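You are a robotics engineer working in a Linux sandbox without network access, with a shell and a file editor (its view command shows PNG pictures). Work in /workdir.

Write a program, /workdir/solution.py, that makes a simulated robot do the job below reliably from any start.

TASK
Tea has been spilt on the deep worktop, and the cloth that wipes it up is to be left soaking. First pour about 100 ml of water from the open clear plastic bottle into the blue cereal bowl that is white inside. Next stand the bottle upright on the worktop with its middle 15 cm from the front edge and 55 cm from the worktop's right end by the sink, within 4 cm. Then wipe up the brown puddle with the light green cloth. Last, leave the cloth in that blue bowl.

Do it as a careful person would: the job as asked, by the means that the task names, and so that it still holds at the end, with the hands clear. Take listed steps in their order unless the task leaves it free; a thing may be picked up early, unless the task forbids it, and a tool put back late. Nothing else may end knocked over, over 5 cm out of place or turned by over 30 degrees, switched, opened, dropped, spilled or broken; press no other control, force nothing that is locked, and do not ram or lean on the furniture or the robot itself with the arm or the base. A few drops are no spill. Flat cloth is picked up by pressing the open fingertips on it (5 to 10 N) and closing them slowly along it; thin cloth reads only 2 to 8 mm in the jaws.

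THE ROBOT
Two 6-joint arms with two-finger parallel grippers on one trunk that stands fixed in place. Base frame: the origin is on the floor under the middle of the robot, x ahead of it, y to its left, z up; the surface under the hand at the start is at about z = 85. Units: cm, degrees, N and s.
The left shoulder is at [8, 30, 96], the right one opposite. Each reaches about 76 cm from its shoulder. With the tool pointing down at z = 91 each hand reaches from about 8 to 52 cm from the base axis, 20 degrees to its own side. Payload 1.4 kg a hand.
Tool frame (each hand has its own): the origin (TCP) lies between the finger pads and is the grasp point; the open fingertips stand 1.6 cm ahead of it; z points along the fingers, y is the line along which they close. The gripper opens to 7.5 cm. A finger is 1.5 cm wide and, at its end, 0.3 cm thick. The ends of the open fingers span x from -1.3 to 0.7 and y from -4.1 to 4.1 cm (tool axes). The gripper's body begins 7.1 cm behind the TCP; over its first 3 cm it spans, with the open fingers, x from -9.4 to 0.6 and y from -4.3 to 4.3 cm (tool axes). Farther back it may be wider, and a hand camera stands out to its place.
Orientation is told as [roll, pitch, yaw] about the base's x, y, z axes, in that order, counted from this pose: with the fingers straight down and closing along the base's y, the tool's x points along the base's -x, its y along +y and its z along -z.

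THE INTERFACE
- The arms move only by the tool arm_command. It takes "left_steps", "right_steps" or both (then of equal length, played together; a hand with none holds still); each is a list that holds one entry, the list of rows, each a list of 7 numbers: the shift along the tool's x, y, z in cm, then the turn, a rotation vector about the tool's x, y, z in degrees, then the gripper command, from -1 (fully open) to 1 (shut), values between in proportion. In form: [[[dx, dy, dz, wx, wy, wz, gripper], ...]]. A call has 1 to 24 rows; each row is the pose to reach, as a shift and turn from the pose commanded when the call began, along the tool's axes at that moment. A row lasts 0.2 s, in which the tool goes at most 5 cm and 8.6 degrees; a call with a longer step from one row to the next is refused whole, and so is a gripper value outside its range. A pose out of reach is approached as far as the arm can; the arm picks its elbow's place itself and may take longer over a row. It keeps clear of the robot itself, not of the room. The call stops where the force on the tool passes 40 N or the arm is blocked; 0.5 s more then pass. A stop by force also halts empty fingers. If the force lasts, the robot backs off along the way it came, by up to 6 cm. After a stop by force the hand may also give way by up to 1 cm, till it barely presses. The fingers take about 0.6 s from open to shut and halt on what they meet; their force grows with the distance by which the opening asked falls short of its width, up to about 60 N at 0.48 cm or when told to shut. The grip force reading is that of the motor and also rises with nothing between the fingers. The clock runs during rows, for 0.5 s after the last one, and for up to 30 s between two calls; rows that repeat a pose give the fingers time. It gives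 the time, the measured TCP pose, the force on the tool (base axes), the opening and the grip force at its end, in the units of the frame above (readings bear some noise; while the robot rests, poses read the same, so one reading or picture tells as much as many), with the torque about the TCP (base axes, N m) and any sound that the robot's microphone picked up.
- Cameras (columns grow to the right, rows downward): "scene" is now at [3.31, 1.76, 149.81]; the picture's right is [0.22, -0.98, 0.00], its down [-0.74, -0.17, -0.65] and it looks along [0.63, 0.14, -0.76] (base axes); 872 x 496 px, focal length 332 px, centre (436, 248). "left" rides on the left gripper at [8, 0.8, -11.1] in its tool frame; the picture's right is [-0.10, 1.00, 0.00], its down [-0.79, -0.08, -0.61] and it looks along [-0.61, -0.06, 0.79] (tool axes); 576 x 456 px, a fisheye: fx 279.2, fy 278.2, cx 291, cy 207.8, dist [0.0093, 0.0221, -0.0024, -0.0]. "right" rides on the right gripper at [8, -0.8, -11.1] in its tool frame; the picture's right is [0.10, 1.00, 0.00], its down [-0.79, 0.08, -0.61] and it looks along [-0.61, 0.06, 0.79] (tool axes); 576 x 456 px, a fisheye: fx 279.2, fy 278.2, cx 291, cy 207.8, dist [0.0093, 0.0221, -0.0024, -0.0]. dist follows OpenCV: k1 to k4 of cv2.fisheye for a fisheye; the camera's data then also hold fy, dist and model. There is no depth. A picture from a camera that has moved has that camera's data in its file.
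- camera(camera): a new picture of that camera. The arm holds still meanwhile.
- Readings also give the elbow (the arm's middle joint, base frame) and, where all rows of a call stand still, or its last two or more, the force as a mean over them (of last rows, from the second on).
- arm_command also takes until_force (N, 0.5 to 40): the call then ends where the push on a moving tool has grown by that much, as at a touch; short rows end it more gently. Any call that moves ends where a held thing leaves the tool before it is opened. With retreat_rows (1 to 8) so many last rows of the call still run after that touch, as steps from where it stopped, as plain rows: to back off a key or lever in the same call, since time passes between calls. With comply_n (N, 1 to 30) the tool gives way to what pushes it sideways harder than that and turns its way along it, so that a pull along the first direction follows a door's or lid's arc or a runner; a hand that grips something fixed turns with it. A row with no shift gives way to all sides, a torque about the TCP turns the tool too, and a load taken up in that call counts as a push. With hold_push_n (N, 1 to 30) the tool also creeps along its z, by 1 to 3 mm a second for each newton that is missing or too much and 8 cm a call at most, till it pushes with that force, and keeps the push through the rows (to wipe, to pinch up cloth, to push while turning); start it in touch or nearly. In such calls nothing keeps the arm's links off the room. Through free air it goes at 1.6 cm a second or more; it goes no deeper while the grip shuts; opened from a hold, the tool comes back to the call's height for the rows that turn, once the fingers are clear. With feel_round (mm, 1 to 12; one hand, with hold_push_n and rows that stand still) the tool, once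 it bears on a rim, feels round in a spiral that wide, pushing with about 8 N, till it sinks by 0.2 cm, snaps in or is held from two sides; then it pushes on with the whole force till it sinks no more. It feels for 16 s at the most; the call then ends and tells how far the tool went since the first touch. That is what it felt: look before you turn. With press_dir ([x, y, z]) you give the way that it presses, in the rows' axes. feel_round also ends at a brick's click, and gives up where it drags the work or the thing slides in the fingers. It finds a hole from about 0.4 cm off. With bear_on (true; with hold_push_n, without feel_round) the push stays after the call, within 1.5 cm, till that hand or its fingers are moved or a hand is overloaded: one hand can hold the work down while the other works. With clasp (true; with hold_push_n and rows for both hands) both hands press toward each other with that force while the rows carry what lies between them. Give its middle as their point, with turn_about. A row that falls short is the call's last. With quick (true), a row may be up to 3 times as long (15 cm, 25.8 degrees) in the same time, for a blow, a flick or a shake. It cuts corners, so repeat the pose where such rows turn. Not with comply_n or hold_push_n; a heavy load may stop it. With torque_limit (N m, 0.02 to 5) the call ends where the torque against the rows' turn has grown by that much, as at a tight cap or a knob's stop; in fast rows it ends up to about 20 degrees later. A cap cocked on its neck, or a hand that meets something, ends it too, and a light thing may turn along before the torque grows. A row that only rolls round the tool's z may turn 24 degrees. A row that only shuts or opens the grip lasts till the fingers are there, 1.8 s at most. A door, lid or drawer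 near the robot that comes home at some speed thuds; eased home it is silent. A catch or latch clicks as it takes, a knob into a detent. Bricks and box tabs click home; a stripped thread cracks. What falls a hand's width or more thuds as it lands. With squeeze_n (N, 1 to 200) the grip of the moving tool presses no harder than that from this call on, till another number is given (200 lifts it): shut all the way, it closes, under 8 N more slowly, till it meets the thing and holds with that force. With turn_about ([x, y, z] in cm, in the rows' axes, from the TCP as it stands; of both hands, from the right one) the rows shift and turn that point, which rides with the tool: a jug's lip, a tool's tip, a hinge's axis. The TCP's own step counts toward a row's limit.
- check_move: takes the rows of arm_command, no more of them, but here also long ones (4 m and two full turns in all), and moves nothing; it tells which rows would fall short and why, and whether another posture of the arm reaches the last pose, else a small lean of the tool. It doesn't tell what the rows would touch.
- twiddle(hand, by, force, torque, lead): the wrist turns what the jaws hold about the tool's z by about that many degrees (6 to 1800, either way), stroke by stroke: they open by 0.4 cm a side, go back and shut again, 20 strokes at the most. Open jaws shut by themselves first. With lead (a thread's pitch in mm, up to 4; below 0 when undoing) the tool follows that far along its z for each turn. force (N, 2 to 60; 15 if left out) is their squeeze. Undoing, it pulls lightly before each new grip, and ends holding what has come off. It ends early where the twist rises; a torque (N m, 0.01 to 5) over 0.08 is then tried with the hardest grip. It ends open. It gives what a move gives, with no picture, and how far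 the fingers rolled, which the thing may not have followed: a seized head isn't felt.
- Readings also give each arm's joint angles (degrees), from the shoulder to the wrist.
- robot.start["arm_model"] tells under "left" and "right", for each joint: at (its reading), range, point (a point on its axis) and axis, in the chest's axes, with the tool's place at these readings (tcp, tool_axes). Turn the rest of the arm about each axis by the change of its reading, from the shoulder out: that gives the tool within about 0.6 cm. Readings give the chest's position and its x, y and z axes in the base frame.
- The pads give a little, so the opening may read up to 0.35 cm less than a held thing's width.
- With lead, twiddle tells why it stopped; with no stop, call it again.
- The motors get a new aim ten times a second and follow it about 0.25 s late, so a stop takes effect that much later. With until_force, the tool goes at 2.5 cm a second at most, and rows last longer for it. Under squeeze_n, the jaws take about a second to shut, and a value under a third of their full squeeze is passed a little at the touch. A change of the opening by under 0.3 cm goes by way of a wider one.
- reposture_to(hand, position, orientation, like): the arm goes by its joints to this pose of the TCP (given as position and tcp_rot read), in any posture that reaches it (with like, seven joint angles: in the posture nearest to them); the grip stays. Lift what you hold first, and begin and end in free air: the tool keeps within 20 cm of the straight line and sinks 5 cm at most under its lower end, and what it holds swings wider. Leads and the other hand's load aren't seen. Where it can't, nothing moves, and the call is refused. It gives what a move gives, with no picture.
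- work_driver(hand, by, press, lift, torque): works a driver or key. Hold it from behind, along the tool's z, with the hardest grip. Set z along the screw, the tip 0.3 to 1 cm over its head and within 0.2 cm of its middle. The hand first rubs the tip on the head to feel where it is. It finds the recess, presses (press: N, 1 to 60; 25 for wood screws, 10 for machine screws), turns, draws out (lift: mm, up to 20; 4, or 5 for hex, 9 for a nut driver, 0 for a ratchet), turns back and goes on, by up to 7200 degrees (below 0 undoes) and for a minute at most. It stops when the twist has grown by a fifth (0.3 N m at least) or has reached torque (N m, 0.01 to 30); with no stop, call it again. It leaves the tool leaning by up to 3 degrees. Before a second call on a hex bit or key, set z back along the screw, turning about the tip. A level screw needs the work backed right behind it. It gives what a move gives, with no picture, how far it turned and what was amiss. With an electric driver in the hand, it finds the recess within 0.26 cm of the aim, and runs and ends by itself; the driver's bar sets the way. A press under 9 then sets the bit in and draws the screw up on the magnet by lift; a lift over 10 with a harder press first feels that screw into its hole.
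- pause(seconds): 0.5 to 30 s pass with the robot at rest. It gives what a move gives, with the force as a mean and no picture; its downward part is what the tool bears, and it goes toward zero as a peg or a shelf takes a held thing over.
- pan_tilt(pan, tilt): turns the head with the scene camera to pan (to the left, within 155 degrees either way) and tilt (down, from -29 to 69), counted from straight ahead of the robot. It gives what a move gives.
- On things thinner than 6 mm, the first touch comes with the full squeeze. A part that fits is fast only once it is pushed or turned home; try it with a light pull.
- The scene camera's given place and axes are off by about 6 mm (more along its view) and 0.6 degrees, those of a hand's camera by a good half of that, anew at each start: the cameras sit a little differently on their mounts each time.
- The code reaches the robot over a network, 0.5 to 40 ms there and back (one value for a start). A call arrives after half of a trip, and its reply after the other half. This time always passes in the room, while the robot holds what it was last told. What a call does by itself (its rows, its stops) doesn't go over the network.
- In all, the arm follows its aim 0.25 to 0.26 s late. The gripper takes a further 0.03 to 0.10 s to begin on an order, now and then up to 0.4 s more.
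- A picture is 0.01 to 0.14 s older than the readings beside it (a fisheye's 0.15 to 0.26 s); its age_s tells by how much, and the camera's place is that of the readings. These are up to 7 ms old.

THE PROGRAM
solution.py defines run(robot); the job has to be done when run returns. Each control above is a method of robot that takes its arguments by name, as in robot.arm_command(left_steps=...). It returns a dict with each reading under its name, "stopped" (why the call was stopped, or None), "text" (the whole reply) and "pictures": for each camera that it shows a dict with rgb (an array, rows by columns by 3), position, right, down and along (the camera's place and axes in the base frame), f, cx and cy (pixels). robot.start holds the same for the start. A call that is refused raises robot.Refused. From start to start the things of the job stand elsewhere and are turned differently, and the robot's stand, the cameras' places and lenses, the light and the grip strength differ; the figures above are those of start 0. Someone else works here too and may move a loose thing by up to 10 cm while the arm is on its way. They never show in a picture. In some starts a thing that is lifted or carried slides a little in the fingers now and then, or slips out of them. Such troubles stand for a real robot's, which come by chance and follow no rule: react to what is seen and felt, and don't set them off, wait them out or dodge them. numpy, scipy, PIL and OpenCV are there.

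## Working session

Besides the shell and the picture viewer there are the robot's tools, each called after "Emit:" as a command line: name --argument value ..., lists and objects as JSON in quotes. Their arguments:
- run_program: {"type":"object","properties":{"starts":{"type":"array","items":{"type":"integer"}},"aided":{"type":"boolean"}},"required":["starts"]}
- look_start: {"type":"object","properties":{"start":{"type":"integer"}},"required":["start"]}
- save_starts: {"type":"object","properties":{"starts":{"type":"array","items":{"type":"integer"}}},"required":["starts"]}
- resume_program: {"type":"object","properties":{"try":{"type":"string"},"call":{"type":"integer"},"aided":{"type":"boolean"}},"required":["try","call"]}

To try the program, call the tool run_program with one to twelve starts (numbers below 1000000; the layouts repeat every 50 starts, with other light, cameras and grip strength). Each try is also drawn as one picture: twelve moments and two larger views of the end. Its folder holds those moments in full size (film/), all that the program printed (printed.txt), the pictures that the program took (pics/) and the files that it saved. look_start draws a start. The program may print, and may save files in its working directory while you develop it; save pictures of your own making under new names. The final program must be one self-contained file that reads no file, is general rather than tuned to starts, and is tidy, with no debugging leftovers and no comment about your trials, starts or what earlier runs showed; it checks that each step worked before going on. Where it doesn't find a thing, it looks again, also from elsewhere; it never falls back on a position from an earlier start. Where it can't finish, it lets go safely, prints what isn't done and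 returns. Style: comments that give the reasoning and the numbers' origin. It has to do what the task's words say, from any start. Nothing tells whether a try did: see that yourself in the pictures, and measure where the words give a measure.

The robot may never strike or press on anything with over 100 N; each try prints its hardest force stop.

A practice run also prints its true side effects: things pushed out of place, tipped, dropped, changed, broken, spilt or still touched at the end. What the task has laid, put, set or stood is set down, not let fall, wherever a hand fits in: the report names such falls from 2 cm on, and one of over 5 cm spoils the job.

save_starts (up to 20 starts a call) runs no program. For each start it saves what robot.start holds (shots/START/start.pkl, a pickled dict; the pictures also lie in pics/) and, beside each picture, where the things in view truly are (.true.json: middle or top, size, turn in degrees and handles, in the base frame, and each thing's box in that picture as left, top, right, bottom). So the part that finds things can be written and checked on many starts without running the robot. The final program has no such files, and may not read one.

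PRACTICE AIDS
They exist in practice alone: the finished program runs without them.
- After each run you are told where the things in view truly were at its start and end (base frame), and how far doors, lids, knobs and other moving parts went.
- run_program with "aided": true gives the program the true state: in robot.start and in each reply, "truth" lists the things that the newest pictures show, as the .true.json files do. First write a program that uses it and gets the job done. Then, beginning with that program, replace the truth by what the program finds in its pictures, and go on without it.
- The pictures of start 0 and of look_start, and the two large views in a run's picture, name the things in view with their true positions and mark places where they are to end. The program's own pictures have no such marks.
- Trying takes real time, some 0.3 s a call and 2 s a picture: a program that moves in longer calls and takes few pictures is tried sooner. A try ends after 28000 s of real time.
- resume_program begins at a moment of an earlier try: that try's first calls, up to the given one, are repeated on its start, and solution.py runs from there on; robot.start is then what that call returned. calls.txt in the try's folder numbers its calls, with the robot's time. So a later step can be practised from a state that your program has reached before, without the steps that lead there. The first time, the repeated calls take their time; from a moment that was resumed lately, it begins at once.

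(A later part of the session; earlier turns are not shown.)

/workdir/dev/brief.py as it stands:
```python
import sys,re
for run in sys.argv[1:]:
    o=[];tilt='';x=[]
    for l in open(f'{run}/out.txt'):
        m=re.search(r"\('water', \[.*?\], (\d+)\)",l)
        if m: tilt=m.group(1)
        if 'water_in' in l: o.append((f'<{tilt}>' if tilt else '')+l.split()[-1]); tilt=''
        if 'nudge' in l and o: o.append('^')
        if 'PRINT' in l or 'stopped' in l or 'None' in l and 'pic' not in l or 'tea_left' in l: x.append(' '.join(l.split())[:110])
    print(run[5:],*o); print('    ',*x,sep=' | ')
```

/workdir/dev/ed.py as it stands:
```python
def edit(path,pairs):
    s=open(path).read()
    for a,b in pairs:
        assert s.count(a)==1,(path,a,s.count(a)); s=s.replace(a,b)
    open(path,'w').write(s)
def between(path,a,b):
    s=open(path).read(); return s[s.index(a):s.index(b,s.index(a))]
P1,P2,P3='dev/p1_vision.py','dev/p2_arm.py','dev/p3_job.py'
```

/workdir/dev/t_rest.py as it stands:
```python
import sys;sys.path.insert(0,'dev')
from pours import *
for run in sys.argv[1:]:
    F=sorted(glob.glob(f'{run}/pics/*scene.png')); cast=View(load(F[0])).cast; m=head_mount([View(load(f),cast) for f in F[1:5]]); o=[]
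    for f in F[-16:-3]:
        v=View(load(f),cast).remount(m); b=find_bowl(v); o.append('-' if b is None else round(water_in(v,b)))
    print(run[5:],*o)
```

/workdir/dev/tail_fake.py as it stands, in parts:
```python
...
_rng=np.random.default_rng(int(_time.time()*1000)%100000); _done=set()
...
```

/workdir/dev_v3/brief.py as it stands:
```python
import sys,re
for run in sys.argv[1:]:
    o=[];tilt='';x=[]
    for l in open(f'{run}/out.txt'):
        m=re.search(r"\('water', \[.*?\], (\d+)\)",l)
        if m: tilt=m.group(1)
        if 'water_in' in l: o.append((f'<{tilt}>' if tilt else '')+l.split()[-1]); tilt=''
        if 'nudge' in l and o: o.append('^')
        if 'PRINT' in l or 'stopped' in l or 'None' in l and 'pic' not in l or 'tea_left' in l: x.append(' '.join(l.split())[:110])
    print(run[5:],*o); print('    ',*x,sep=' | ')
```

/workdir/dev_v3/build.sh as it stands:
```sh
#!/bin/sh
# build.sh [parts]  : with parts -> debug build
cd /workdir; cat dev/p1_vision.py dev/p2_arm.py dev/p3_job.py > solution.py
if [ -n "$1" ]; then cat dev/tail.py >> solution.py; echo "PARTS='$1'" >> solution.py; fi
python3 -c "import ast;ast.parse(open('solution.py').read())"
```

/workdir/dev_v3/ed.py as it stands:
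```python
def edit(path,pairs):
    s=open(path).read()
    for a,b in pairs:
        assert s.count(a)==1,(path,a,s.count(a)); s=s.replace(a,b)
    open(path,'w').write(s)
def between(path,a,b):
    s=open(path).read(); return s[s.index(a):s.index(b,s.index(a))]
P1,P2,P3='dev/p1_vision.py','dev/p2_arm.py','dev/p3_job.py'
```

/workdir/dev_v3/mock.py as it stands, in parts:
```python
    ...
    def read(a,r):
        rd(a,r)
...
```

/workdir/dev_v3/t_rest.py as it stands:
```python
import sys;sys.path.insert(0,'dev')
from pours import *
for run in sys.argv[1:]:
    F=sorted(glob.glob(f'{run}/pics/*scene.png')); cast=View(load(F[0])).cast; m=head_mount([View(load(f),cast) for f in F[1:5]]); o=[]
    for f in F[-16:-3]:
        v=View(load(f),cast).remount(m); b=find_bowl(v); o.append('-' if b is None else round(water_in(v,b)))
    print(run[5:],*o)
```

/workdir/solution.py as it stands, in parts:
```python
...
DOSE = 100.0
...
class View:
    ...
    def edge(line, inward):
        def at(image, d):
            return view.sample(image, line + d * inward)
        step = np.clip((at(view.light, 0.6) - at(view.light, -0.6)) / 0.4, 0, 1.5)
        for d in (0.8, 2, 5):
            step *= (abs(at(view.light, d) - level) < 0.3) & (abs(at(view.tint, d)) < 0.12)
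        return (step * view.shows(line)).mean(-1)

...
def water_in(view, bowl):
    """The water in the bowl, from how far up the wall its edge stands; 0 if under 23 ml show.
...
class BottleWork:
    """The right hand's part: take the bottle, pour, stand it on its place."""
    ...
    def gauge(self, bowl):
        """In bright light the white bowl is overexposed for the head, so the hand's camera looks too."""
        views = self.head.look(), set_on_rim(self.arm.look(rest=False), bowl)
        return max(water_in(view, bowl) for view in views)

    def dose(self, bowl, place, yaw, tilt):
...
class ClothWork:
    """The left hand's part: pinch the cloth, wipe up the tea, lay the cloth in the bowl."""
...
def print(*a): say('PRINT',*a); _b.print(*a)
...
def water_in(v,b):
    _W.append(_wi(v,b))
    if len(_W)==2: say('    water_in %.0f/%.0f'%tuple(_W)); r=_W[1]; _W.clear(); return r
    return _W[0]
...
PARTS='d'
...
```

Emit:
run_program --starts '[981,1033,1084,1135,1186,1237]' --aided true

```text
start 981: the program ran to its end; ended at 269 s after 290 calls; force stops 0; side effects: none; picture: runs/020_start981/film.png
truly, at the start (base frame, cm): water bottle middle [68.4, -20.0, 95.6], turned -124.0 degrees; cereal bowl middle [64.8, -2.8, 88.4], turned 88.0 degrees; deep worktop top [80.0, -1.0, 85.0], turned -90.0 degrees; light green cloth middle [72.8, 14.9, 86.2], its own corners [[76.5, 22.6, 85.4], [80.4, 16.4, 85.3], [76.4, 19.2, 86.7], [78.8, 21.0, 85.3]], 31% lying open; lid middle [48.0, -10.0, 85.6], turned -90.0 degrees; mug middle [72.5, -42.5, 89.7], turned 110.0 degrees; top left drawer middle [63.1, 49.0, 68.3], slid to 0.0 (shut 0.0, open 42.0); bin handle middle [78.6, 38.0, 94.6], turned to -0.0 degrees (shut 0.0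, open 147.0); top right drawer middle [63.1, -3.0, 68.3], slid to 0.0 (shut 0.0, open 42.0); bin pedal middle [80.3, 38.0, 87.1], turned to -0.0 degrees (shut 0.0, open 7.0); teaspoon middle [73.5, -53.5, 85.7], turned -5.0 degrees
truly, at the end (base frame, cm): water bottle middle [54.7, -25.2, 95.6], turned -145.0 degrees; cereal bowl middle [64.8, -2.8, 88.4], turned 87.0 degrees; deep worktop top [80.0, -1.0, 85.0], turned -90.0 degrees; light green cloth middle [64.6, -2.8, 88.4], its own corners [[68.0, -4.0, 86.4], [70.9, -2.4, 89.7], [66.6, 0.1, 86.4], [67.7, -0.7, 86.5]], 17% lying open; lid middle [48.0, -10.0, 85.6], turned -90.0 degrees; mug middle [72.5, -42.5, 89.7], turned 110.0 degrees; top left drawer middle [63.1, 49.0, 68.3], slid to 0.0 (shut 0.0, open 42.0); bin handle middle [78.6, 38.0, 94.6], turned to -0.0 degrees (shut 0.0, open 147.0)
truly, parts that move: top left drawer slides from 0 (shut) to 420 (open) mm: 0 at the start, 0 to 0 on the way, 0 at the end; bin handle turns from 0 (shut) to 147 (open) degrees: -0 at the start, -0 to -0 on the way, -0 at the end; top right drawer slides from 0 (shut) to 420 (open) mm: 0 at the start, 0 to 0 on the way, 0 at the end; bin pedal turns from 0 (shut) to 7 (open) degrees: -0 at the start, -0 to -0 on the way, -0 at the end; soap dispenser pump slides from 0 (shut) to 13 (open) mm: -0 at the start, -0 to -0 on the way, -0 at the end; kitchen scale tare button slides from 0 (shut) to 2 (open) mm: -0 at the start, -0 to -0 on the way, -0 at the end; kettle switch turns from 0 (shut) to 14 (open) degrees: 0 at the start, 0 to 0 on the way, 0 at the end; pedal bin lid turns from 0 (shut) to 76 (open) degrees: -0 at the start, -0 to -0 on the way, -0 at the end
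FAKE slide
Setback: the bottle slid down in the jaws as it was lifted.
Setback: stopped in row 7 (right hand): the held thing left the tool; the commanded pose is now the measured one.
Setback: stopped in row 7 (right hand): the held thing left the tool; the commanded pose is now the measured one.
FAKE drop carry 11 18
Setback: the cloth is not in the jaws.
Done, with 102 ml in the bowl.

start 1033: the program ran to its end; ended at 210 s after 208 calls; force stops 0; side effects: none; picture: runs/020_start1033/film.png
truly, at the start (base frame, cm): water bottle middle [72.1, -29.9, 95.6], turned 128.0 degrees; cereal bowl middle [60.5, -1.6, 88.4], turned -16.0 degrees; deep worktop top [80.0, -1.0, 85.0], turned -90.0 degrees; light green cloth middle [72.8, 14.9, 86.2], its own corners [[76.5, 22.6, 85.4], [80.4, 16.4, 85.3], [76.4, 19.2, 86.7], [78.8, 21.0, 85.3]], 31% lying open; lid middle [48.0, -10.0, 85.6], turned -90.0 degrees; mug middle [72.5, -42.5, 89.7], turned 110.0 degrees; top left drawer middle [63.1, 49.0, 68.3], slid to 0.0 (shut 0.0, open 42.0); bin handle middle [78.6, 38.0, 94.6], turned to -0.0 degrees (shut 0.0, open 147.0); top right drawer middle [63.1, -3.0, 68.3], slid to 0.0 (shut 0.0, open 42.0); bin pedal middle [80.3, 38.0, 87.1], turned to -0.0 degrees (shut 0.0, open 7.0); teaspoon middle [73.5, -53.5, 85.7], turned -5.0 degrees
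truly, at the end (base frame, cm): water bottle middle [54.6, -25.9, 95.6], turned 144.0 degrees; cereal bowl middle [60.5, -1.6, 88.4], turned -15.0 degrees; deep worktop top [80.0, -1.0, 85.0], turned -90.0 degrees; light green cloth middle [60.7, -1.0, 88.9], its own corners [[62.6, -0.9, 88.3], [66.4, -0.5, 89.5], [64.6, 1.3, 90.7], [64.8, 0.1, 87.4]], 16% lying open; lid middle [48.0, -10.0, 85.6], turned -90.0 degrees; top left drawer middle [63.1, 49.0, 68.3], slid to 0.0 (shut 0.0, open 42.0); mug middle [72.5, -42.5, 89.7], turned 110.0 degrees; bin handle middle [78.6, 38.0, 94.6], turned to -0.0 degrees (shut 0.0, open 147.0)
truly, parts that move: top left drawer slides from 0 (shut) to 420 (open) mm: 0 at the start, 0 to 0 on the way, 0 at the end; bin handle turns from 0 (shut) to 147 (open) degrees: -0 at the start, -0 to -0 on the way, -0 at the end; top right drawer slides from 0 (shut) to 420 (open) mm: 0 at the start, 0 to 0 on the way, 0 at the end; bin pedal turns from 0 (shut) to 7 (open) degrees: -0 at the start, -0 to -0 on the way, -0 at the end; kitchen scale tare button slides from 0 (shut) to 2 (open) mm: -0 at the start, -0 to -0 on the way, -0 at the end; soap dispenser pump slides from 0 (shut) to 13 (open) mm: -0 at the start, -0 to -0 on the way, -0 at the end; kettle switch turns from 0 (shut) to 14 (open) degrees: 0 at the start, 0 to 0 on the way, 0 at the end; kettle lid turns from 0 (shut) to 82 (open) degrees: -0 at the start, -0 to -0 on the way, -0 at the end
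FAKE slide
Setback: the bottle slid down in the jaws as it was lifted.
FAKE drop carry 8 17
Setback: the cloth is not in the jaws.
Done, with 105 ml in the bowl.

start 1084: the program ran to its end; ended at 215 s after 221 calls; force stops 0; side effects: none; picture: runs/020_start1084/film.png
truly, at the start (base frame, cm): water bottle middle [63.3, -24.9, 95.6], turned -2.0 degrees; cereal bowl middle [55.4, -4.4, 88.4], turned 152.0 degrees; deep worktop top [70.0, -1.0, 85.0], turned -90.0 degrees; light green cloth middle [62.8, 14.9, 86.2], its own corners [[66.5, 22.6, 85.4], [70.4, 16.4, 85.3], [66.4, 19.2, 86.7], [68.8, 21.0, 85.3]], 31% lying open; lid middle [38.0, -10.0, 85.6], turned -90.0 degrees; mug middle [62.5, -42.5, 89.7], turned 110.0 degrees; bin handle middle [68.6, 38.0, 94.6], turned to -0.0 degrees (shut 0.0, open 147.0); top left drawer middle [53.1, 49.0, 68.3], slid to 0.0 (shut 0.0, open 42.0); bin pedal middle [70.3, 38.0, 87.1], turned to -0.0 degrees (shut 0.0, open 7.0); teaspoon middle [63.5, -53.5, 85.7], turned -5.0 degrees; top right drawer middle [53.1, -3.0, 68.3], slid to 0.0 (shut 0.0, open 42.0); milk jug middle [73.5, -47.5, 90.0], turned 10.0 degrees; kitchen scale tare button middle [75.9, -39.0, 86.9], slid to -0.0 (shut 0.0, open 0.2); bin liner middle [75.9, 37.8, 102.0]; pedal bin middle [78.5, 38.0, 98.6], turned -90.0 degrees; soap dispenser middle [79.0, -12.5, 91.8], turned 0.0 degrees
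truly, at the end (base frame, cm): water bottle middle [44.6, -25.3, 95.6], turned 11.0 degrees; cereal bowl middle [55.4, -4.4, 88.4], turned 152.0 degrees; deep worktop top [70.0, -1.0, 85.0], turned -90.0 degrees; light green cloth middle [55.7, -4.0, 88.7], its own corners [[58.8, -3.1, 86.9], [62.4, -5.1, 92.6], [59.1, -1.6, 88.5], [58.2, 0.8, 89.1]], 18% lying open; mug middle [62.5, -42.5, 89.7], turned 110.0 degrees; bin handle middle [68.6, 38.0, 94.6], turned to -0.0 degrees (shut 0.0, open 147.0); top left drawer middle [53.1, 49.0, 68.3], slid to 0.0 (shut 0.0, open 42.0); teaspoon middle [63.5, -53.5, 85.7], turned -5.0 degrees; bin pedal middle [70.3, 38.0, 87.1], turned to -0.0 degrees (shut 0.0, open 7.0); lid middle [38.0, -10.0, 85.6], turned -90.0 degrees; measuring jug middle [63.5, -68.5, 92.2], turned -90.0 degrees; spray bottle middle [63.5, 68.5, 98.5], turned -110.0 degrees; milk jug middle [73.5, -47.5, 90.0], turned 10.0 degrees; bin liner middle [75.9, 37.8, 102.0]; pedal bin middle [78.5, 38.0, 98.6], turned -90.0 degrees
truly, parts that move: bin handle turns from 0 (shut) to 147 (open) degrees: -0 at the start, -0 to -0 on the way, -0 at the end; top left drawer slides from 0 (shut) to 420 (open) mm: 0 at the start, 0 to 0 on the way, 0 at the end; bin pedal turns from 0 (shut) to 7 (open) degrees: -0 at the start, -0 to -0 on the way, -0 at the end; top right drawer slides from 0 (shut) to 420 (open) mm: 0 at the start, 0 to 0 on the way, 0 at the end; kitchen scale tare button slides from 0 (shut) to 2 (open) mm: -0 at the start, -0 to -0 on the way, -0 at the end; soap dispenser pump slides from 0 (shut) to 13 (open) mm: -0 at the start, -0 to -0 on the way, -0 at the end; kettle switch turns from 0 (shut) to 14 (open) degrees: 0 at the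 start, 0 to 0 on the way, 0 at the end; pedal bin lid turns from 0 (shut) to 76 (open) degrees: -0 at the start, -0 to -0 on the way, -0 at the end
FAKE slide
Setback: the bottle slid down in the jaws as it was lifted.
FAKE drop carry 9 19
Setback: the cloth is not in the jaws.
Done, with 100 ml in the bowl.

start 1135: the program ran to its end; ended at 200 s after 207 calls; force stops 0; side effects: none; picture: runs/020_start1135/film.png
truly, at the start (base frame, cm): water bottle middle [62.3, -19.8, 95.6], turned 11.0 degrees; cereal bowl middle [59.7, -0.7, 88.4], turned -79.0 degrees; deep worktop top [75.0, -1.0, 85.0], turned -90.0 degrees; light green cloth middle [67.8, 14.9, 86.2], its own corners [[71.5, 22.6, 85.4], [75.4, 16.4, 85.3], [71.4, 19.2, 86.7], [73.8, 21.0, 85.3]], 31% lying open; lid middle [43.0, -10.0, 85.6], turned -90.0 degrees; mug middle [67.5, -42.5, 89.7], turned 110.0 degrees; top left drawer middle [58.1, 49.0, 68.3], slid to 0.0 (shut 0.0, open 42.0); bin handle middle [73.6, 38.0, 94.6], turned to -0.0 degrees (shut 0.0, open 147.0); bin pedal middle [75.3, 38.0, 87.1], turned to -0.0 degrees (shut 0.0, open 7.0); top right drawer middle [58.1, -3.0, 68.3], slid to 0.0 (shut 0.0, open 42.0); teaspoon middle [68.5, -53.5, 85.7], turned -5.0 degrees; milk jug middle [78.5, -47.5, 90.0], turned 10.0 degrees; kitchen scale tare button middle [80.9, -39.0, 86.9], slid to -0.0 (shut 0.0, open 0.2); bin liner middle [80.9, 37.8, 102.0]; pedal bin middle [83.5, 38.0, 98.6], turned -90.0 degrees
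truly, at the end (base frame, cm): water bottle middle [50.1, -25.2, 95.6], turned 20.0 degrees; cereal bowl middle [59.7, -0.7, 88.4], turned -79.0 degrees; deep worktop top [75.0, -1.0, 85.0], turned -90.0 degrees; light green cloth middle [59.9, -0.2, 88.9], its own corners [[63.9, -1.3, 87.1], [65.6, -1.0, 89.1], [62.5, 3.2, 90.4], [63.5, 3.1, 88.2]], 17% lying open; mug middle [67.5, -42.5, 89.7], turned 110.0 degrees; top left drawer middle [58.1, 49.0, 68.3], slid to 0.0 (shut 0.0, open 42.0); lid middle [43.0, -10.0, 85.6], turned -90.0 degrees; bin handle middle [73.6, 38.0, 94.6], turned to -0.0 degrees (shut 0.0, open 147.0); teaspoon middle [68.5, -53.5, 85.7], turned -5.0 degrees; bin pedal middle [75.3, 38.0, 87.1], turned to -0.0 degrees (shut 0.0, open 7.0); measuring jug middle [68.5, -68.5, 92.2], turned -90.0 degrees; spray bottle middle [68.5, 68.5, 98.5], turned -110.0 degrees
truly, parts that move: top left drawer slides from 0 (shut) to 420 (open) mm: 0 at the start, 0 to 0 on the way, 0 at the end; bin handle turns from 0 (shut) to 147 (open) degrees: -0 at the start, -0 to -0 on the way, -0 at the end; bin pedal turns from 0 (shut) to 7 (open) degrees: -0 at the start, -0 to -0 on the way, -0 at the end; top right drawer slides from 0 (shut) to 420 (open) mm: 0 at the start, 0 to 0 on the way, 0 at the end; kitchen scale tare button slides from 0 (shut) to 2 (open) mm: -0 at the start, -0 to -0 on the way, -0 at the end; soap dispenser pump slides from 0 (shut) to 13 (open) mm: -0 at the start, -0 to -0 on the way, -0 at the end; pedal bin lid turns from 0 (shut) to 76 (open) degrees: -0 at the start, -0 to -0 on the way, -0 at the end; spray bottle trigger turns from 0 (shut) to 20 (open) degrees: -0 at the start, -0 to -0 on the way, -0 at the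 end
FAKE slide
Setback: the bottle slid down in the jaws as it was lifted.
FAKE drop carry 6 17
Setback: the cloth is not in the jaws.
Done, with 102 ml in the bowl.

start 1186: the program ran to its end; ended at 207 s after 201 calls; force stops 0; side effects: none; picture: runs/020_start1186/film.png
truly, at the start (base frame, cm): water bottle middle [66.2, -25.5, 95.6], turned -79.0 degrees; cereal bowl middle [62.4, -2.5, 88.4], turned -33.0 degrees; deep worktop top [80.0, -1.0, 85.0], turned -90.0 degrees; light green cloth middle [72.8, 14.9, 86.2], its own corners [[76.5, 22.6, 85.4], [80.4, 16.4, 85.3], [76.4, 19.2, 86.7], [78.8, 21.0, 85.3]], 31% lying open; lid middle [48.0, -10.0, 85.6], turned -90.0 degrees; mug middle [72.5, -42.5, 89.7], turned 110.0 degrees; top left drawer middle [63.1, 49.0, 68.3], slid to 0.0 (shut 0.0, open 42.0); bin handle middle [78.6, 38.0, 94.6], turned to -0.0 degrees (shut 0.0, open 147.0); top right drawer middle [63.1, -3.0, 68.3], slid to 0.0 (shut 0.0, open 42.0); bin pedal middle [80.3, 38.0, 87.1], turned to -0.0 degrees (shut 0.0, open 7.0); teaspoon middle [73.5, -53.5, 85.7], turned -5.0 degrees
truly, at the end (base frame, cm): water bottle middle [54.8, -25.9, 95.6], turned -68.0 degrees; cereal bowl middle [62.4, -2.5, 88.4], turned -33.0 degrees; deep worktop top [80.0, -1.0, 85.0], turned -90.0 degrees; light green cloth middle [62.4, -2.1, 88.8], its own corners [[66.1, -2.6, 86.7], [69.4, -3.4, 92.3], [65.6, 0.2, 87.0], [65.6, -0.7, 87.0]], 16% lying open; lid middle [48.0, -10.0, 85.6], turned -90.0 degrees; mug middle [72.5, -42.5, 89.7], turned 110.0 degrees; top left drawer middle [63.1, 49.0, 68.3], slid to 0.0 (shut 0.0, open 42.0); bin handle middle [78.6, 38.0, 94.6], turned to -0.0 degrees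 (shut 0.0, open 147.0)
truly, parts that move: top left drawer slides from 0 (shut) to 420 (open) mm: 0 at the start, 0 to 0 on the way, 0 at the end; bin handle turns from 0 (shut) to 147 (open) degrees: -0 at the start, -0 to -0 on the way, -0 at the end; top right drawer slides from 0 (shut) to 420 (open) mm: 0 at the start, 0 to 0 on the way, 0 at the end; bin pedal turns from 0 (shut) to 7 (open) degrees: -0 at the start, -0 to -0 on the way, -0 at the end; kitchen scale tare button slides from 0 (shut) to 2 (open) mm: -0 at the start, -0 to -0 on the way, -0 at the end; soap dispenser pump slides from 0 (shut) to 13 (open) mm: -0 at the start, -0 to -0 on the way, -0 at the end; kettle switch turns from 0 (shut) to 14 (open) degrees: 0 at the start, 0 to 0 on the way, 0 at the end; pedal bin lid turns from 0 (shut) to 76 (open) degrees: -0 at the start, -0 to -0 on the way, -0 at the end
FAKE slide
Setback: the bottle slid down in the jaws as it was lifted.
FAKE drop carry 10 18
Setback: the cloth is not in the jaws.
Done, with 90 ml in the bowl.

start 1237: the program ran to its end; ended at 224 s after 222 calls; force stops 0; side effects: none; picture: runs/020_start1237/film.png
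truly, at the start (base frame, cm): water bottle middle [76.8, -26.1, 95.6], turned 4.0 degrees; cereal bowl middle [60.8, -5.7, 88.4], turned 163.0 degrees; deep worktop top [80.0, -1.0, 85.0], turned -90.0 degrees; light green cloth middle [72.8, 14.9, 86.2], its own corners [[76.5, 22.6, 85.4], [80.4, 16.4, 85.3], [76.4, 19.2, 86.7], [78.8, 21.0, 85.3]], 31% lying open; lid middle [48.0, -10.0, 85.6], turned -90.0 degrees; mug middle [72.5, -42.5, 89.7], turned 110.0 degrees; top left drawer middle [63.1, 49.0, 68.3], slid to 0.0 (shut 0.0, open 42.0); bin handle middle [78.6, 38.0, 94.6], turned to -0.0 degrees (shut 0.0, open 147.0); top right drawer middle [63.1, -3.0, 68.3], slid to 0.0 (shut 0.0, open 42.0); bin pedal middle [80.3, 38.0, 87.1], turned to -0.0 degrees (shut 0.0, open 7.0); teaspoon middle [73.5, -53.5, 85.7], turned -5.0 degrees
truly, at the end (base frame, cm): water bottle middle [54.7, -25.2, 95.6], turned 19.0 degrees; cereal bowl middle [60.7, -5.7, 88.4], turned 161.0 degrees; deep worktop top [80.0, -1.0, 85.0], turned -90.0 degrees; light green cloth middle [60.9, -4.7, 88.9], its own corners [[64.0, -3.3, 86.9], [67.0, -7.3, 90.7], [64.8, -10.5, 90.4], [66.5, -4.3, 93.5]], 20% lying open; lid middle [48.0, -10.0, 85.6], turned -90.0 degrees; mug middle [72.5, -42.5, 89.7], turned 110.0 degrees; top left drawer middle [63.1, 49.0, 68.3], slid to 0.0 (shut 0.0, open 42.0); bin handle middle [78.6, 38.0, 94.6], turned to -0.0 degrees (shut 0.0, open 147.0)
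truly, parts that move: top left drawer slides from 0 (shut) to 420 (open) mm: 0 at the start, 0 to 0 on the way, 0 at the end; bin handle turns from 0 (shut) to 147 (open) degrees: -0 at the start, -0 to -0 on the way, -0 at the end; top right drawer slides from 0 (shut) to 420 (open) mm: 0 at the start, 0 to 0 on the way, 0 at the end; bin pedal turns from 0 (shut) to 7 (open) degrees: -0 at the start, -0 to -0 on the way, -0 at the end; soap dispenser pump slides from 0 (shut) to 13 (open) mm: -0 at the start, -0 to -0 on the way, -0 at the end; kettle switch turns from 0 (shut) to 14 (open) degrees: 0 at the start, 0 to 0 on the way, 0 at the end; kitchen scale tare button slides from 0 (shut) to 2 (open) mm: -0 at the start, -0 to -0 on the way, -0 at the end; kettle lid turns from 0 (shut) to 82 (open) degrees: -0 at the start, -0 to -0 on the way, -0 at the end
FAKE slide
Setback: the bottle slid down in the jaws as it was lifted.
FAKE drop carry 11 19
Setback: the cloth is not in the jaws.
Setback: stopped in row 9 (left hand): the held thing left the tool; the commanded pose is now the measured one.
Done, with 104 ml in the bowl.
```

```bash
cd /workdir; grep -B9 -A7 'PRINT Setback: stopped' runs/020_start981/out.txt | cut -c1-140; python3 dev/brief.py runs/020_start1186 | sed -E 's/(<[0-9]+>)?0\/0 //g; s/(\^ )+/^ /g' | head -1 | cut -c1-330; python3 dev/t_rest.py runs/019_* runs/020_* | cut -c1-70
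```

```text
    fit_label [ 68.86 -19.91  85.04   0.    -0.02   1.     0.67]
  hold [0.11 0.01 0.04] [-0.94  0.   -0.34]
[61] t=59.0 r p [ 68.9  -20.14  95.02] lean 70 err [ 0.13 -0.02 -0.48] [-0.1  0.2  0.3] F 4.3 w 5.99 5s
[62] t=60.3 r p [ 69.06 -20.12  96.7 ] lean 69 err [ 0.29 -0.01 -1.8 ] [-0.3  1.2  0.4] F 4.3 w 5.99 4s
  [64] pic right ('water', [68.2, -19.9, 97.3], 2)
    fit_label [ 68.84 -20.05  87.11   0.02  -0.     1.     0.71]
  hold [0.1  0.07 0.04] [-0.94  0.   -0.34]
[66] t=65.2 nudge r [-0.02  0.05 -0.05] [-0.   0.1  0. ] ['stopped in row 7 (right hand): the held thing left the tool;', 'stopped (right ha
[66] t=65.2 r p [ 69.87 -19.93 108.08] lean 76 err [1.11 0.25 2.97] [ 1.2 -5.8  0.2] F 4.3 w 0.0 43s
PRINT Setback: stopped in row 7 (right hand): the held thing left the tool; the commanded pose is now the measured one.
[67] t=65.9 nudge r [ 0.03 -0.16 -0.03] [-0.2  0.2 -0.1] ['stopped (right hand): the held thing left the tool; the comm']
[68] t=67.6 r p [ 69.91 -20.09 108.13] lean 76 err [ 0.05 -0.16  0.05] [-0.1  0.1  0. ] F 0.0 w 7.5 8s
[69] t=70.2 r p [ 52.37 -19.32 109.4 ] lean 76 err [ 0.49 -0.07 -0.18] [-0.6  0.4  0. ] F 0.0 w 7.5 6s
[70] t=73.1 r p [ 32.25 -45.11  99.12] lean 70 err [ 0.26 -0.1   0.12] [0.4 0.3 0.3] F 0.0 w 7.5 7s
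  [71] pic scene ('water', [68.5, -23.3, 95.6], 0)
    find_bottle [ 69.22 -23.26]
  [72] pic scene
--
    fit_label [ 69.02 -22.87  85.07   0.01  -0.01   1.     0.68]
  hold [0.15 0.01 0.22] [-0.94 -0.   -0.33]
[88] t=89.0 r p [ 69.04 -23.    95.39] lean 70 err [ 0.07  0.   -0.12] [ 0.  -0.1 -0.1] F 4.3 w 5.99 9s
[89] t=90.4 r p [ 69.13 -22.95  96.78] lean 69 err [ 0.16  0.05 -1.73] [-0.   1.2 -0. ] F 4.3 w 5.99 5s
  [91] pic right ('water', [68.6, -23.1, 97.2], 2)
    fit_label [ 68.97 -22.93  87.06   0.04   0.01   1.     0.67]
  hold [0.14 0.02 0.3 ] [-0.94 -0.   -0.33]
[93] t=94.2 nudge r [ 0.01  0.   -0.04] [ 0.  -0.1  0. ] ['stopped in row 7 (right hand): the held thing left the tool;']
[93] t=94.2 r p [ 70.01 -22.84 107.69] lean 78 err [1.26 0.25 2.46] [ 0.3 -7.4  0.1] F 4.3 w 0.0 32s
PRINT Setback: stopped in row 7 (right hand): the held thing left the tool; the commanded pose is now the measured one.
[94] t=94.9 nudge r [0. 0. 0.] [0. 0. 0.] 
[95] t=96.6 r p [ 70.01 -22.82 107.69] lean 78 err [0.   0.02 0.  ] [ 0.  -0.   0.1] F 0.0 w 7.5 3s
[96] t=99.2 r p [ 53.32 -28.04 109.13] lean 78 err [ 0.47  0.24 -0.07] [ 0.3 -0.1 -0.3] F 0.0 w 7.5 4s
[97] t=101.7 r p [ 32.13 -44.86  99.26] lean 70 err [0.14 0.15 0.26] [-0.3 -0.1  0.8] F 0.0 w 7.5 4s
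  [98] pic scene ('water', [69.2, -23.5, 95.6], 0)
    find_bottle [ 69.99 -23.48]
  [99] pic scene
020_start1186 ^ <80>0/23 23/23 ^ <80>23/23 23/24 <80>23/30 ^ <81>28/27 33/45 <81>40/52 ^ <82>48/53 57/61 56/67 ^ <82>66/71 64/70 <82>80/87 <63>80/90
019_start670 100 100 102 100 100 100 100 102 100 102 100 104 102
019_start721 104 102 102 104 104 104 102 102 102 104 104 104 102
019_start773 93 93 93 93 93 93 93 93 93 93 93 93 93
019_start824 88 88 88 88 88 88 88 88 88 88 88 - 88
019_start875 98 98 98 98 98 98 98 98 98 97 98 98 97
019_start926 98 98 98 100 98 98 98 100 98 98 98 98 98
020_start1033 105 105 105 105 105 105 105 105 105 105 105 105 104
020_start1084 100 100 102 100 100 100 100 100 100 100 100 100 100
020_start1135 102 100 102 102 102 102 102 102 102 102 102 102 102
020_start1186 80 80 80 80 80 80 80 80 80 80 80 80 80
020_start1237 104 102 102 104 102 104 104 102 104 102 104 104 102
020_start981 98 97 98 97 98 98 98 97 98 98 97 98 98
```

```bash
cd /workdir && python3 - <<'E'
exec(open('dev/ed.py').read())
edit(P3,[('''        """In bright light the white bowl is overexposed for the head, so the hand's camera looks too."""
''','''        """In bright light the white bowl is overexposed for the head, so the hand's camera looks too.
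        Each is good to about 4 ml; a reading far under the other has missed the water's edge."""
'''),
("""        return max(water_in(view, bowl) for view in views)
""","""        readings = np.array([water_in(view, bowl) for view in views])
        return readings[readings > readings.max() - 15].mean()
""")])
E
cat >> dev/tail_fake.py <<'E'
if 't' in PARTS:
    _d=BottleWork.dose
    def _d2(s,*a):
        global DOSE
        if 't' in _done: return _d(s,*a)
        _done.add('t'); DOSE=_rng.uniform(72,88); r=_d(s,*a); print('FAKE short dose',round(DOSE),round(s.poured)); DOSE=100.; s.dosed=s.poured>90; return r
    BottleWork.dose=_d2
    ClothWork.do=lambda s:None
E
python3 dev/mock.py 0 && dev/build.sh t && cat dev/tail_fake.py >> solution.py && python3 -c "import ast;ast.parse(open('solution.py').read())"
```

```text
Done, with 92 ml in the bowl.
0 time 98 calls 43 pics 44 worst 0.01 right [ 35.75 -29.1   98.39] cpu 1.0 (0, 70) (0, 55) (1.0, 30) 7 (5.0, 2, 30)
```

Emit:
run_program --starts '[1250,1308,1362,1432,1480]' --aided true

```text
start 1250: the program ran to its end; ended at 174 s after 294 calls; force stops 0; side effects: none; picture: runs/021_start1250/film.png
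truly, at the start (base frame, cm): water bottle middle [54.9, -15.7, 95.6], turned -13.0 degrees; cereal bowl middle [50.6, -1.6, 88.4], turned -103.0 degrees; deep worktop top [70.0, -1.0, 85.0], turned -90.0 degrees; light green cloth middle [62.8, 14.9, 86.2], its own corners [[66.5, 22.6, 85.4], [70.4, 16.4, 85.3], [66.4, 19.2, 86.7], [68.8, 21.0, 85.3]], 31% lying open; lid middle [38.0, -10.0, 85.6], turned -90.0 degrees; mug middle [62.5, -42.5, 89.7], turned 110.0 degrees; bin handle middle [68.6, 38.0, 94.6], turned to -0.0 degrees (shut 0.0, open 147.0); top left drawer middle [53.1, 49.0, 68.3], slid to 0.0 (shut 0.0, open 42.0); bin pedal middle [70.3, 38.0, 87.1], turned to -0.0 degrees (shut 0.0, open 7.0); teaspoon middle [63.5, -53.5, 85.7], turned -5.0 degrees; top right drawer middle [53.1, -3.0, 68.3], slid to 0.0 (shut 0.0, open 42.0); milk jug middle [73.5, -47.5, 90.0], turned 10.0 degrees; kitchen scale tare button middle [75.9, -39.0, 86.9], slid to -0.0 (shut 0.0, open 0.2); bin liner middle [75.9, 37.8, 102.0]; pedal bin middle [78.5, 38.0, 98.6], turned -90.0 degrees; soap dispenser middle [79.0, -12.5, 91.8], turned 0.0 degrees
truly, at the end (base frame, cm): water bottle middle [44.3, -25.4, 95.6], turned -21.0 degrees; cereal bowl middle [50.6, -1.6, 88.4], turned -103.0 degrees; deep worktop top [70.0, -1.0, 85.0], turned -90.0 degrees; light green cloth middle [62.8, 14.9, 86.2], its own corners [[66.5, 22.6, 85.4], [70.4, 16.4, 85.3], [66.4, 19.2, 86.7], [68.8, 21.0, 85.3]], 31% lying open; mug middle [62.5, -42.5, 89.7], turned 110.0 degrees; bin handle middle [68.6, 38.0, 94.6], turned to -0.0 degrees (shut 0.0, open 147.0); top left drawer middle [53.1, 49.0, 68.3], slid to 0.0 (shut 0.0, open 42.0); lid middle [38.0, -10.0, 85.6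], turned -90.0 degrees; teaspoon middle [63.5, -53.5, 85.7], turned -5.0 degrees; bin pedal middle [70.3, 38.0, 87.1], turned to -0.0 degrees (shut 0.0, open 7.0); measuring jug middle [63.5, -68.5, 92.2], turned -90.0 degrees; spray bottle middle [63.5, 68.5, 98.5], turned -110.0 degrees; bin liner middle [75.9, 37.8, 102.0]; milk jug middle [73.5, -47.5, 90.0], turned 10.0 degrees; pedal bin middle [78.5, 38.0, 98.6], turned -90.0 degrees
truly, parts that move: bin handle turns from 0 (shut) to 147 (open) degrees: -0 at the start, -0 to -0 on the way, -0 at the end; top left drawer slides from 0 (shut) to 420 (open) mm: 0 at the start, 0 to 0 on the way, 0 at the end; bin pedal turns from 0 (shut) to 7 (open) degrees: -0 at the start, -0 to -0 on the way, -0 at the end; top right drawer slides from 0 (shut) to 420 (open) mm: 0 at the start, 0 to 0 on the way, 0 at the end; kitchen scale tare button slides from 0 (shut) to 2 (open) mm: -0 at the start, -0 to -0 on the way, -0 at the end; soap dispenser pump slides from 0 (shut) to 13 (open) mm: -0 at the start, -0 to -0 on the way, -0 at the end
FAKE short dose 81 82
Not done: wiping up the tea; leaving the cloth in the bowl.

start 1308: the program ran to its end; ended at 254 s after 423 calls; force stops 0; side effects: none; picture: runs/021_start1308/film.png
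truly, at the start (base frame, cm): water bottle middle [51.8, -25.2, 95.6], turned 83.0 degrees; cereal bowl middle [53.4, -8.4, 88.4], turned 87.0 degrees; deep worktop top [70.0, -6.0, 85.0], turned -90.0 degrees; light green cloth middle [62.8, 9.9, 86.2], its own corners [[66.5, 17.6, 85.4], [70.4, 11.4, 85.3], [66.4, 14.2, 86.7], [68.8, 16.0, 85.3]], 31% lying open; lid middle [38.0, -15.0, 85.6], turned -90.0 degrees; top left drawer middle [53.1, 44.0, 68.3], slid to 0.0 (shut 0.0, open 42.0); bin handle middle [68.6, 33.0, 94.6], turned to -0.0 degrees (shut 0.0, open 147.0); bin pedal middle [70.3, 33.0, 87.1], turned to -0.0 degrees (shut 0.0, open 7.0); mug middle [62.5, -47.5, 89.7], turned 110.0 degrees; top right drawer middle [53.1, -8.0, 68.3], slid to 0.0 (shut 0.0, open 42.0); bin liner middle [75.9, 32.8, 102.0]; pedal bin middle [78.5, 33.0, 98.6], turned -90.0 degrees; spray bottle middle [63.5, 63.5, 98.5], turned -110.0 degrees
truly, at the end (base frame, cm): water bottle middle [44.6, -30.2, 95.6], turned 73.0 degrees; cereal bowl middle [53.4, -8.4, 88.4], turned 87.0 degrees; deep worktop top [70.0, -6.0, 85.0], turned -90.0 degrees; light green cloth middle [62.8, 9.9, 86.2], its own corners [[66.5, 17.6, 85.4], [70.4, 11.4, 85.3], [66.4, 14.2, 86.7], [68.8, 16.0, 85.3]], 31% lying open; mug middle [62.5, -47.5, 89.7], turned 110.0 degrees; lid middle [38.0, -15.0, 85.6], turned -90.0 degrees; bin handle middle [68.6, 33.0, 94.6], turned to -0.0 degrees (shut 0.0, open 147.0); top left drawer middle [53.1, 44.0, 68.3], slid to 0.0 (shut 0.0, open 42.0); spray bottle middle [63.5, 63.5, 98.5], turned -110.0 degrees; bin pedal middle [70.3, 33.0, 87.1], turned to -0.0 degrees (shut 0.0, open 7.0); teaspoon middle [63.5, -58.5, 85.7], turned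 -5.0 degrees; spray bottle trigger middle [64.8, 66.9, 107.5], turned to -0.0 degrees (shut 0.0, open 20.0); bin liner middle [75.9, 32.8, 102.0]; milk jug middle [73.5, -52.5, 90.0], turned 10.0 degrees; measuring jug middle [63.5, -73.5, 92.2], turned -90.0 degrees; pedal bin middle [78.5, 33.0, 98.6], turned -90.0 degrees
truly, parts that move: top left drawer slides from 0 (shut) to 420 (open) mm: 0 at the start, 0 to 0 on the way, 0 at the end; bin handle turns from 0 (shut) to 147 (open) degrees: -0 at the start, -0 to -0 on the way, -0 at the end; bin pedal turns from 0 (shut) to 7 (open) degrees: -0 at the start, -0 to -0 on the way, -0 at the end; top right drawer slides from 0 (shut) to 420 (open) mm: 0 at the start, 0 to 0 on the way, 0 at the end; soap dispenser pump slides from 0 (shut) to 13 (open) mm: -0 at the start, -0 to -0 on the way, -0 at the end; kitchen scale tare button slides from 0 (shut) to 2 (open) mm: -0 at the start, -0 to -0 on the way, -0 at the end; spray bottle trigger turns from 0 (shut) to 20 (open) degrees: -0 at the start, -0 to -0 on the way, -0 at the end
FAKE short dose 77 75
Not done: wiping up the tea; leaving the cloth in the bowl.

start 1362: the program ran to its end; ended at 214 s after 359 calls; force stops 0; side effects: none; picture: runs/021_start1362/film.png
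truly, at the start (base frame, cm): water bottle middle [65.9, -4.3, 95.6], turned -146.0 degrees; cereal bowl middle [50.3, 3.9, 88.4], turned 174.0 degrees; deep worktop top [70.0, 4.0, 85.0], turned -90.0 degrees; light green cloth middle [62.8, 19.9, 86.2], its own corners [[66.5, 27.6, 85.4], [70.4, 21.4, 85.3], [66.4, 24.2, 86.7], [68.8, 26.0, 85.3]], 31% lying open; mug middle [62.5, -37.5, 89.7], turned 110.0 degrees; lid middle [38.0, -5.0, 85.6], turned -90.0 degrees; teaspoon middle [63.5, -48.5, 85.7], turned -5.0 degrees; bin handle middle [68.6, 43.0, 94.6], turned to -0.0 degrees (shut 0.0, open 147.0); bin pedal middle [70.3, 43.0, 87.1], turned to -0.0 degrees (shut 0.0, open 7.0); top left drawer middle [53.1, 54.0, 68.3], slid to 0.0 (shut 0.0, open 42.0); milk jug middle [73.5, -42.5, 90.0], turned 10.0 degrees; kitchen scale tare button middle [75.9, -34.0, 86.9], slid to -0.0 (shut 0.0, open 0.2); top right drawer middle [53.1, 2.0, 68.3], slid to 0.0 (shut 0.0, open 42.0); bin liner middle [75.9, 42.8, 102.0]; measuring jug middle [63.5, -63.5, 92.2], turned -90.0 degrees; pedal bin middle [78.5, 43.0, 98.6], turned -90.0 degrees
truly, at the end (base frame, cm): water bottle middle [44.9, -20.2, 95.6], turned -153.0 degrees; cereal bowl middle [50.3, 3.9, 88.4], turned 174.0 degrees; deep worktop top [70.0, 4.0, 85.0], turned -90.0 degrees; light green cloth middle [62.8, 19.9, 86.2], its own corners [[66.5, 27.6, 85.4], [70.4, 21.4, 85.3], [66.4, 24.2, 86.7], [68.8, 26.0, 85.3]], 31% lying open; mug middle [62.5, -37.5, 89.7], turned 110.0 degrees; bin handle middle [68.6, 43.0, 94.6], turned to -0.0 degrees (shut 0.0, open 147.0); teaspoon middle [63.5, -48.5, 85.7], turned -5.0 degrees; measuring jug middle [63.5, -63.5, 92.2], turned -90.0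 degrees; top left drawer middle [53.1, 54.0, 68.3], slid to 0.0 (shut 0.0, open 42.0); bin pedal middle [70.3, 43.0, 87.1], turned to -0.0 degrees (shut 0.0, open 7.0); milk jug middle [73.5, -42.5, 90.0], turned 10.0 degrees; bin liner middle [75.9, 42.8, 102.0]; lid middle [38.0, -5.0, 85.6], turned -90.0 degrees; pedal bin middle [78.5, 43.0, 98.6], turned -90.0 degrees; spray bottle middle [63.5, 73.5, 98.5], turned -110.0 degrees
truly, parts that move: bin handle turns from 0 (shut) to 147 (open) degrees: -0 at the start, -0 to -0 on the way, -0 at the end; bin pedal turns from 0 (shut) to 7 (open) degrees: -0 at the start, -0 to -0 on the way, -0 at the end; top left drawer slides from 0 (shut) to 420 (open) mm: 0 at the start, 0 to 0 on the way, 0 at the end; kitchen scale tare button slides from 0 (shut) to 2 (open) mm: -0 at the start, -0 to -0 on the way, -0 at the end; top right drawer slides from 0 (shut) to 420 (open) mm: 0 at the start, 0 to 0 on the way, 0 at the end; kettle switch turns from 0 (shut) to 14 (open) degrees: 0 at the start, 0 to 0 on the way, 0 at the end; soap dispenser pump slides from 0 (shut) to 13 (open) mm: -0 at the start, -0 to -0 on the way, -0 at the end
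FAKE short dose 74 81
Not done: wiping up the tea; leaving the cloth in the bowl.

start 1432: the program ran to its end; ended at 436 s after 802 calls; force stops 0; side effects: none; picture: runs/021_start1432/film.png
truly, at the start (base frame, cm): water bottle middle [71.9, -34.6, 95.6], turned -18.0 degrees; cereal bowl middle [56.7, -16.7, 88.4], turned -85.0 degrees; deep worktop top [75.0, -6.0, 85.0], turned -90.0 degrees; light green cloth middle [67.8, 9.9, 86.2], its own corners [[71.5, 17.6, 85.4], [75.4, 11.4, 85.3], [71.4, 14.2, 86.7], [73.8, 16.0, 85.3]], 31% lying open; lid middle [43.0, -15.0, 85.6], turned -90.0 degrees; top left drawer middle [58.1, 44.0, 68.3], slid to 0.0 (shut 0.0, open 42.0); mug middle [67.5, -47.5, 89.7], turned 110.0 degrees; bin handle middle [73.6, 33.0, 94.6], turned to -0.0 degrees (shut 0.0, open 147.0); top right drawer middle [58.1, -8.0, 68.3], slid to 0.0 (shut 0.0, open 42.0); bin pedal middle [75.3, 33.0, 87.1], turned to -0.0 degrees (shut 0.0, open 7.0); teaspoon middle [68.5, -58.5, 85.7], turned -5.0 degrees; bin liner middle [80.9, 32.8, 102.0]; pedal bin middle [83.5, 33.0, 98.6], turned -90.0 degrees; kitchen scale tare button middle [80.9, -44.0, 86.9], slid to -0.0 (shut 0.0, open 0.2); milk jug middle [78.5, -52.5, 90.0], turned 10.0 degrees; spray bottle middle [68.5, 63.5, 98.5], turned -110.0 degrees
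truly, at the end (base frame, cm): water bottle middle [49.8, -30.8, 95.6], turned -10.0 degrees; cereal bowl middle [56.7, -16.7, 88.4], turned -85.0 degrees; deep worktop top [75.0, -6.0, 85.0], turned -90.0 degrees; light green cloth middle [67.8, 9.9, 86.2], its own corners [[71.5, 17.6, 85.4], [75.4, 11.4, 85.3], [71.4, 14.2, 86.7], [73.8, 16.0, 85.3]], 31% lying open; lid middle [43.0, -15.0, 85.6], turned -90.0 degrees; mug middle [67.5, -47.5, 89.7], turned 110.0 degrees; top left drawer middle [58.1, 44.0, 68.3], slid to 0.0 (shut 0.0, open 42.0); bin handle middle [73.6, 33.0, 94.6], turned to -0.0 degrees (shut 0.0, open 147.0); spray bottle middle [68.5, 63.5, 98.5], turned -110.0 degrees; bin pedal middle [75.3, 33.0, 87.1], turned to -0.0 degrees (shut 0.0, open 7.0); teaspoon middle [68.5, -58.5, 85.7], turned -5.0 degrees
truly, parts that move: top left drawer slides from 0 (shut) to 420 (open) mm: 0 at the start, 0 to 0 on the way, 0 at the end; bin handle turns from 0 (shut) to 147 (open) degrees: -0 at the start, -0 to -0 on the way, -0 at the end; top right drawer slides from 0 (shut) to 420 (open) mm: 0 at the start, 0 to 0 on the way, 0 at the end; bin pedal turns from 0 (shut) to 7 (open) degrees: -0 at the start, -0 to -0 on the way, -0 at the end; kitchen scale tare button slides from 0 (shut) to 2 (open) mm: -0 at the start, -0 to -0 on the way, -0 at the end; soap dispenser pump slides from 0 (shut) to 13 (open) mm: -0 at the start, -0 to -0 on the way, -0 at the end; kettle switch turns from 0 (shut) to 14 (open) degrees: 0 at the start, 0 to 0 on the way, 0 at the end; hand vacuum power button slides from 0 (shut) to 2 (open) mm: -0 at the start, -0 to -0 on the way, -0 at the end
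FAKE short dose 76 84
Setback: the bowl shows only 86 ml.
Not done: wiping up the tea; leaving the cloth in the bowl.

start 1480: the program ran to its end; ended at 90 s after 127 calls; force stops 0; side effects: none; picture: runs/021_start1480/film.png
truly, at the start (base frame, cm): water bottle middle [63.8, -15.3, 95.6], turned -52.0 degrees; cereal bowl middle [68.4, 4.4, 88.4], turned 93.0 degrees; deep worktop top [80.0, 4.0, 85.0], turned -90.0 degrees; light green cloth middle [72.8, 19.9, 86.2], its own corners [[76.5, 27.6, 85.4], [80.4, 21.4, 85.3], [76.4, 24.2, 86.7], [78.8, 26.0, 85.3]], 31% lying open; lid middle [48.0, -5.0, 85.6], turned -90.0 degrees; mug middle [72.5, -37.5, 89.7], turned 110.0 degrees; top left drawer middle [63.1, 54.0, 68.3], slid to 0.0 (shut 0.0, open 42.0); teaspoon middle [73.5, -48.5, 85.7], turned -5.0 degrees; bin handle middle [78.6, 43.0, 94.6], turned to -0.0 degrees (shut 0.0, open 147.0); top right drawer middle [63.1, 2.0, 68.3], slid to 0.0 (shut 0.0, open 42.0); bin pedal middle [80.3, 43.0, 87.1], turned to -0.0 degrees (shut 0.0, open 7.0); milk jug middle [83.5, -42.5, 90.0], turned 10.0 degrees
truly, at the end (base frame, cm): water bottle middle [54.7, -20.1, 95.6], turned -55.0 degrees; cereal bowl middle [68.4, 4.4, 88.4], turned 93.0 degrees; light green cloth middle [72.8, 19.9, 86.2], its own corners [[76.5, 27.6, 85.4], [80.4, 21.4, 85.3], [76.4, 24.2, 86.7], [78.8, 26.0, 85.3]], 31% lying open; mug middle [72.5, -37.5, 89.7], turned 110.0 degrees; top left drawer middle [63.1, 54.0, 68.3], slid to 0.0 (shut 0.0, open 42.0); lid middle [48.0, -5.0, 85.6], turned -90.0 degrees; bin handle middle [78.6, 43.0, 94.6], turned to -0.0 degrees (shut 0.0, open 147.0)
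truly, parts that move: top left drawer slides from 0 (shut) to 420 (open) mm: 0 at the start, 0 to 0 on the way, 0 at the end; bin handle turns from 0 (shut) to 147 (open) degrees: -0 at the start, -0 to -0 on the way, -0 at the end; top right drawer slides from 0 (shut) to 420 (open) mm: 0 at the start, 0 to 0 on the way, 0 at the end; bin pedal turns from 0 (shut) to 7 (open) degrees: -0 at the start, -0 to -0 on the way, -0 at the end; kitchen scale tare button slides from 0 (shut) to 2 (open) mm: -0 at the start, -0 to -0 on the way, -0 at the end; soap dispenser pump slides from 0 (shut) to 13 (open) mm: -0 at the start, -0 to -0 on the way, -0 at the end; hand vacuum power button slides from 0 (shut) to 2 (open) mm: -0 at the start, -0 to -0 on the way, -0 at the end
FAKE short dose 86 90
Not done: wiping up the tea; leaving the cloth in the bowl.
```

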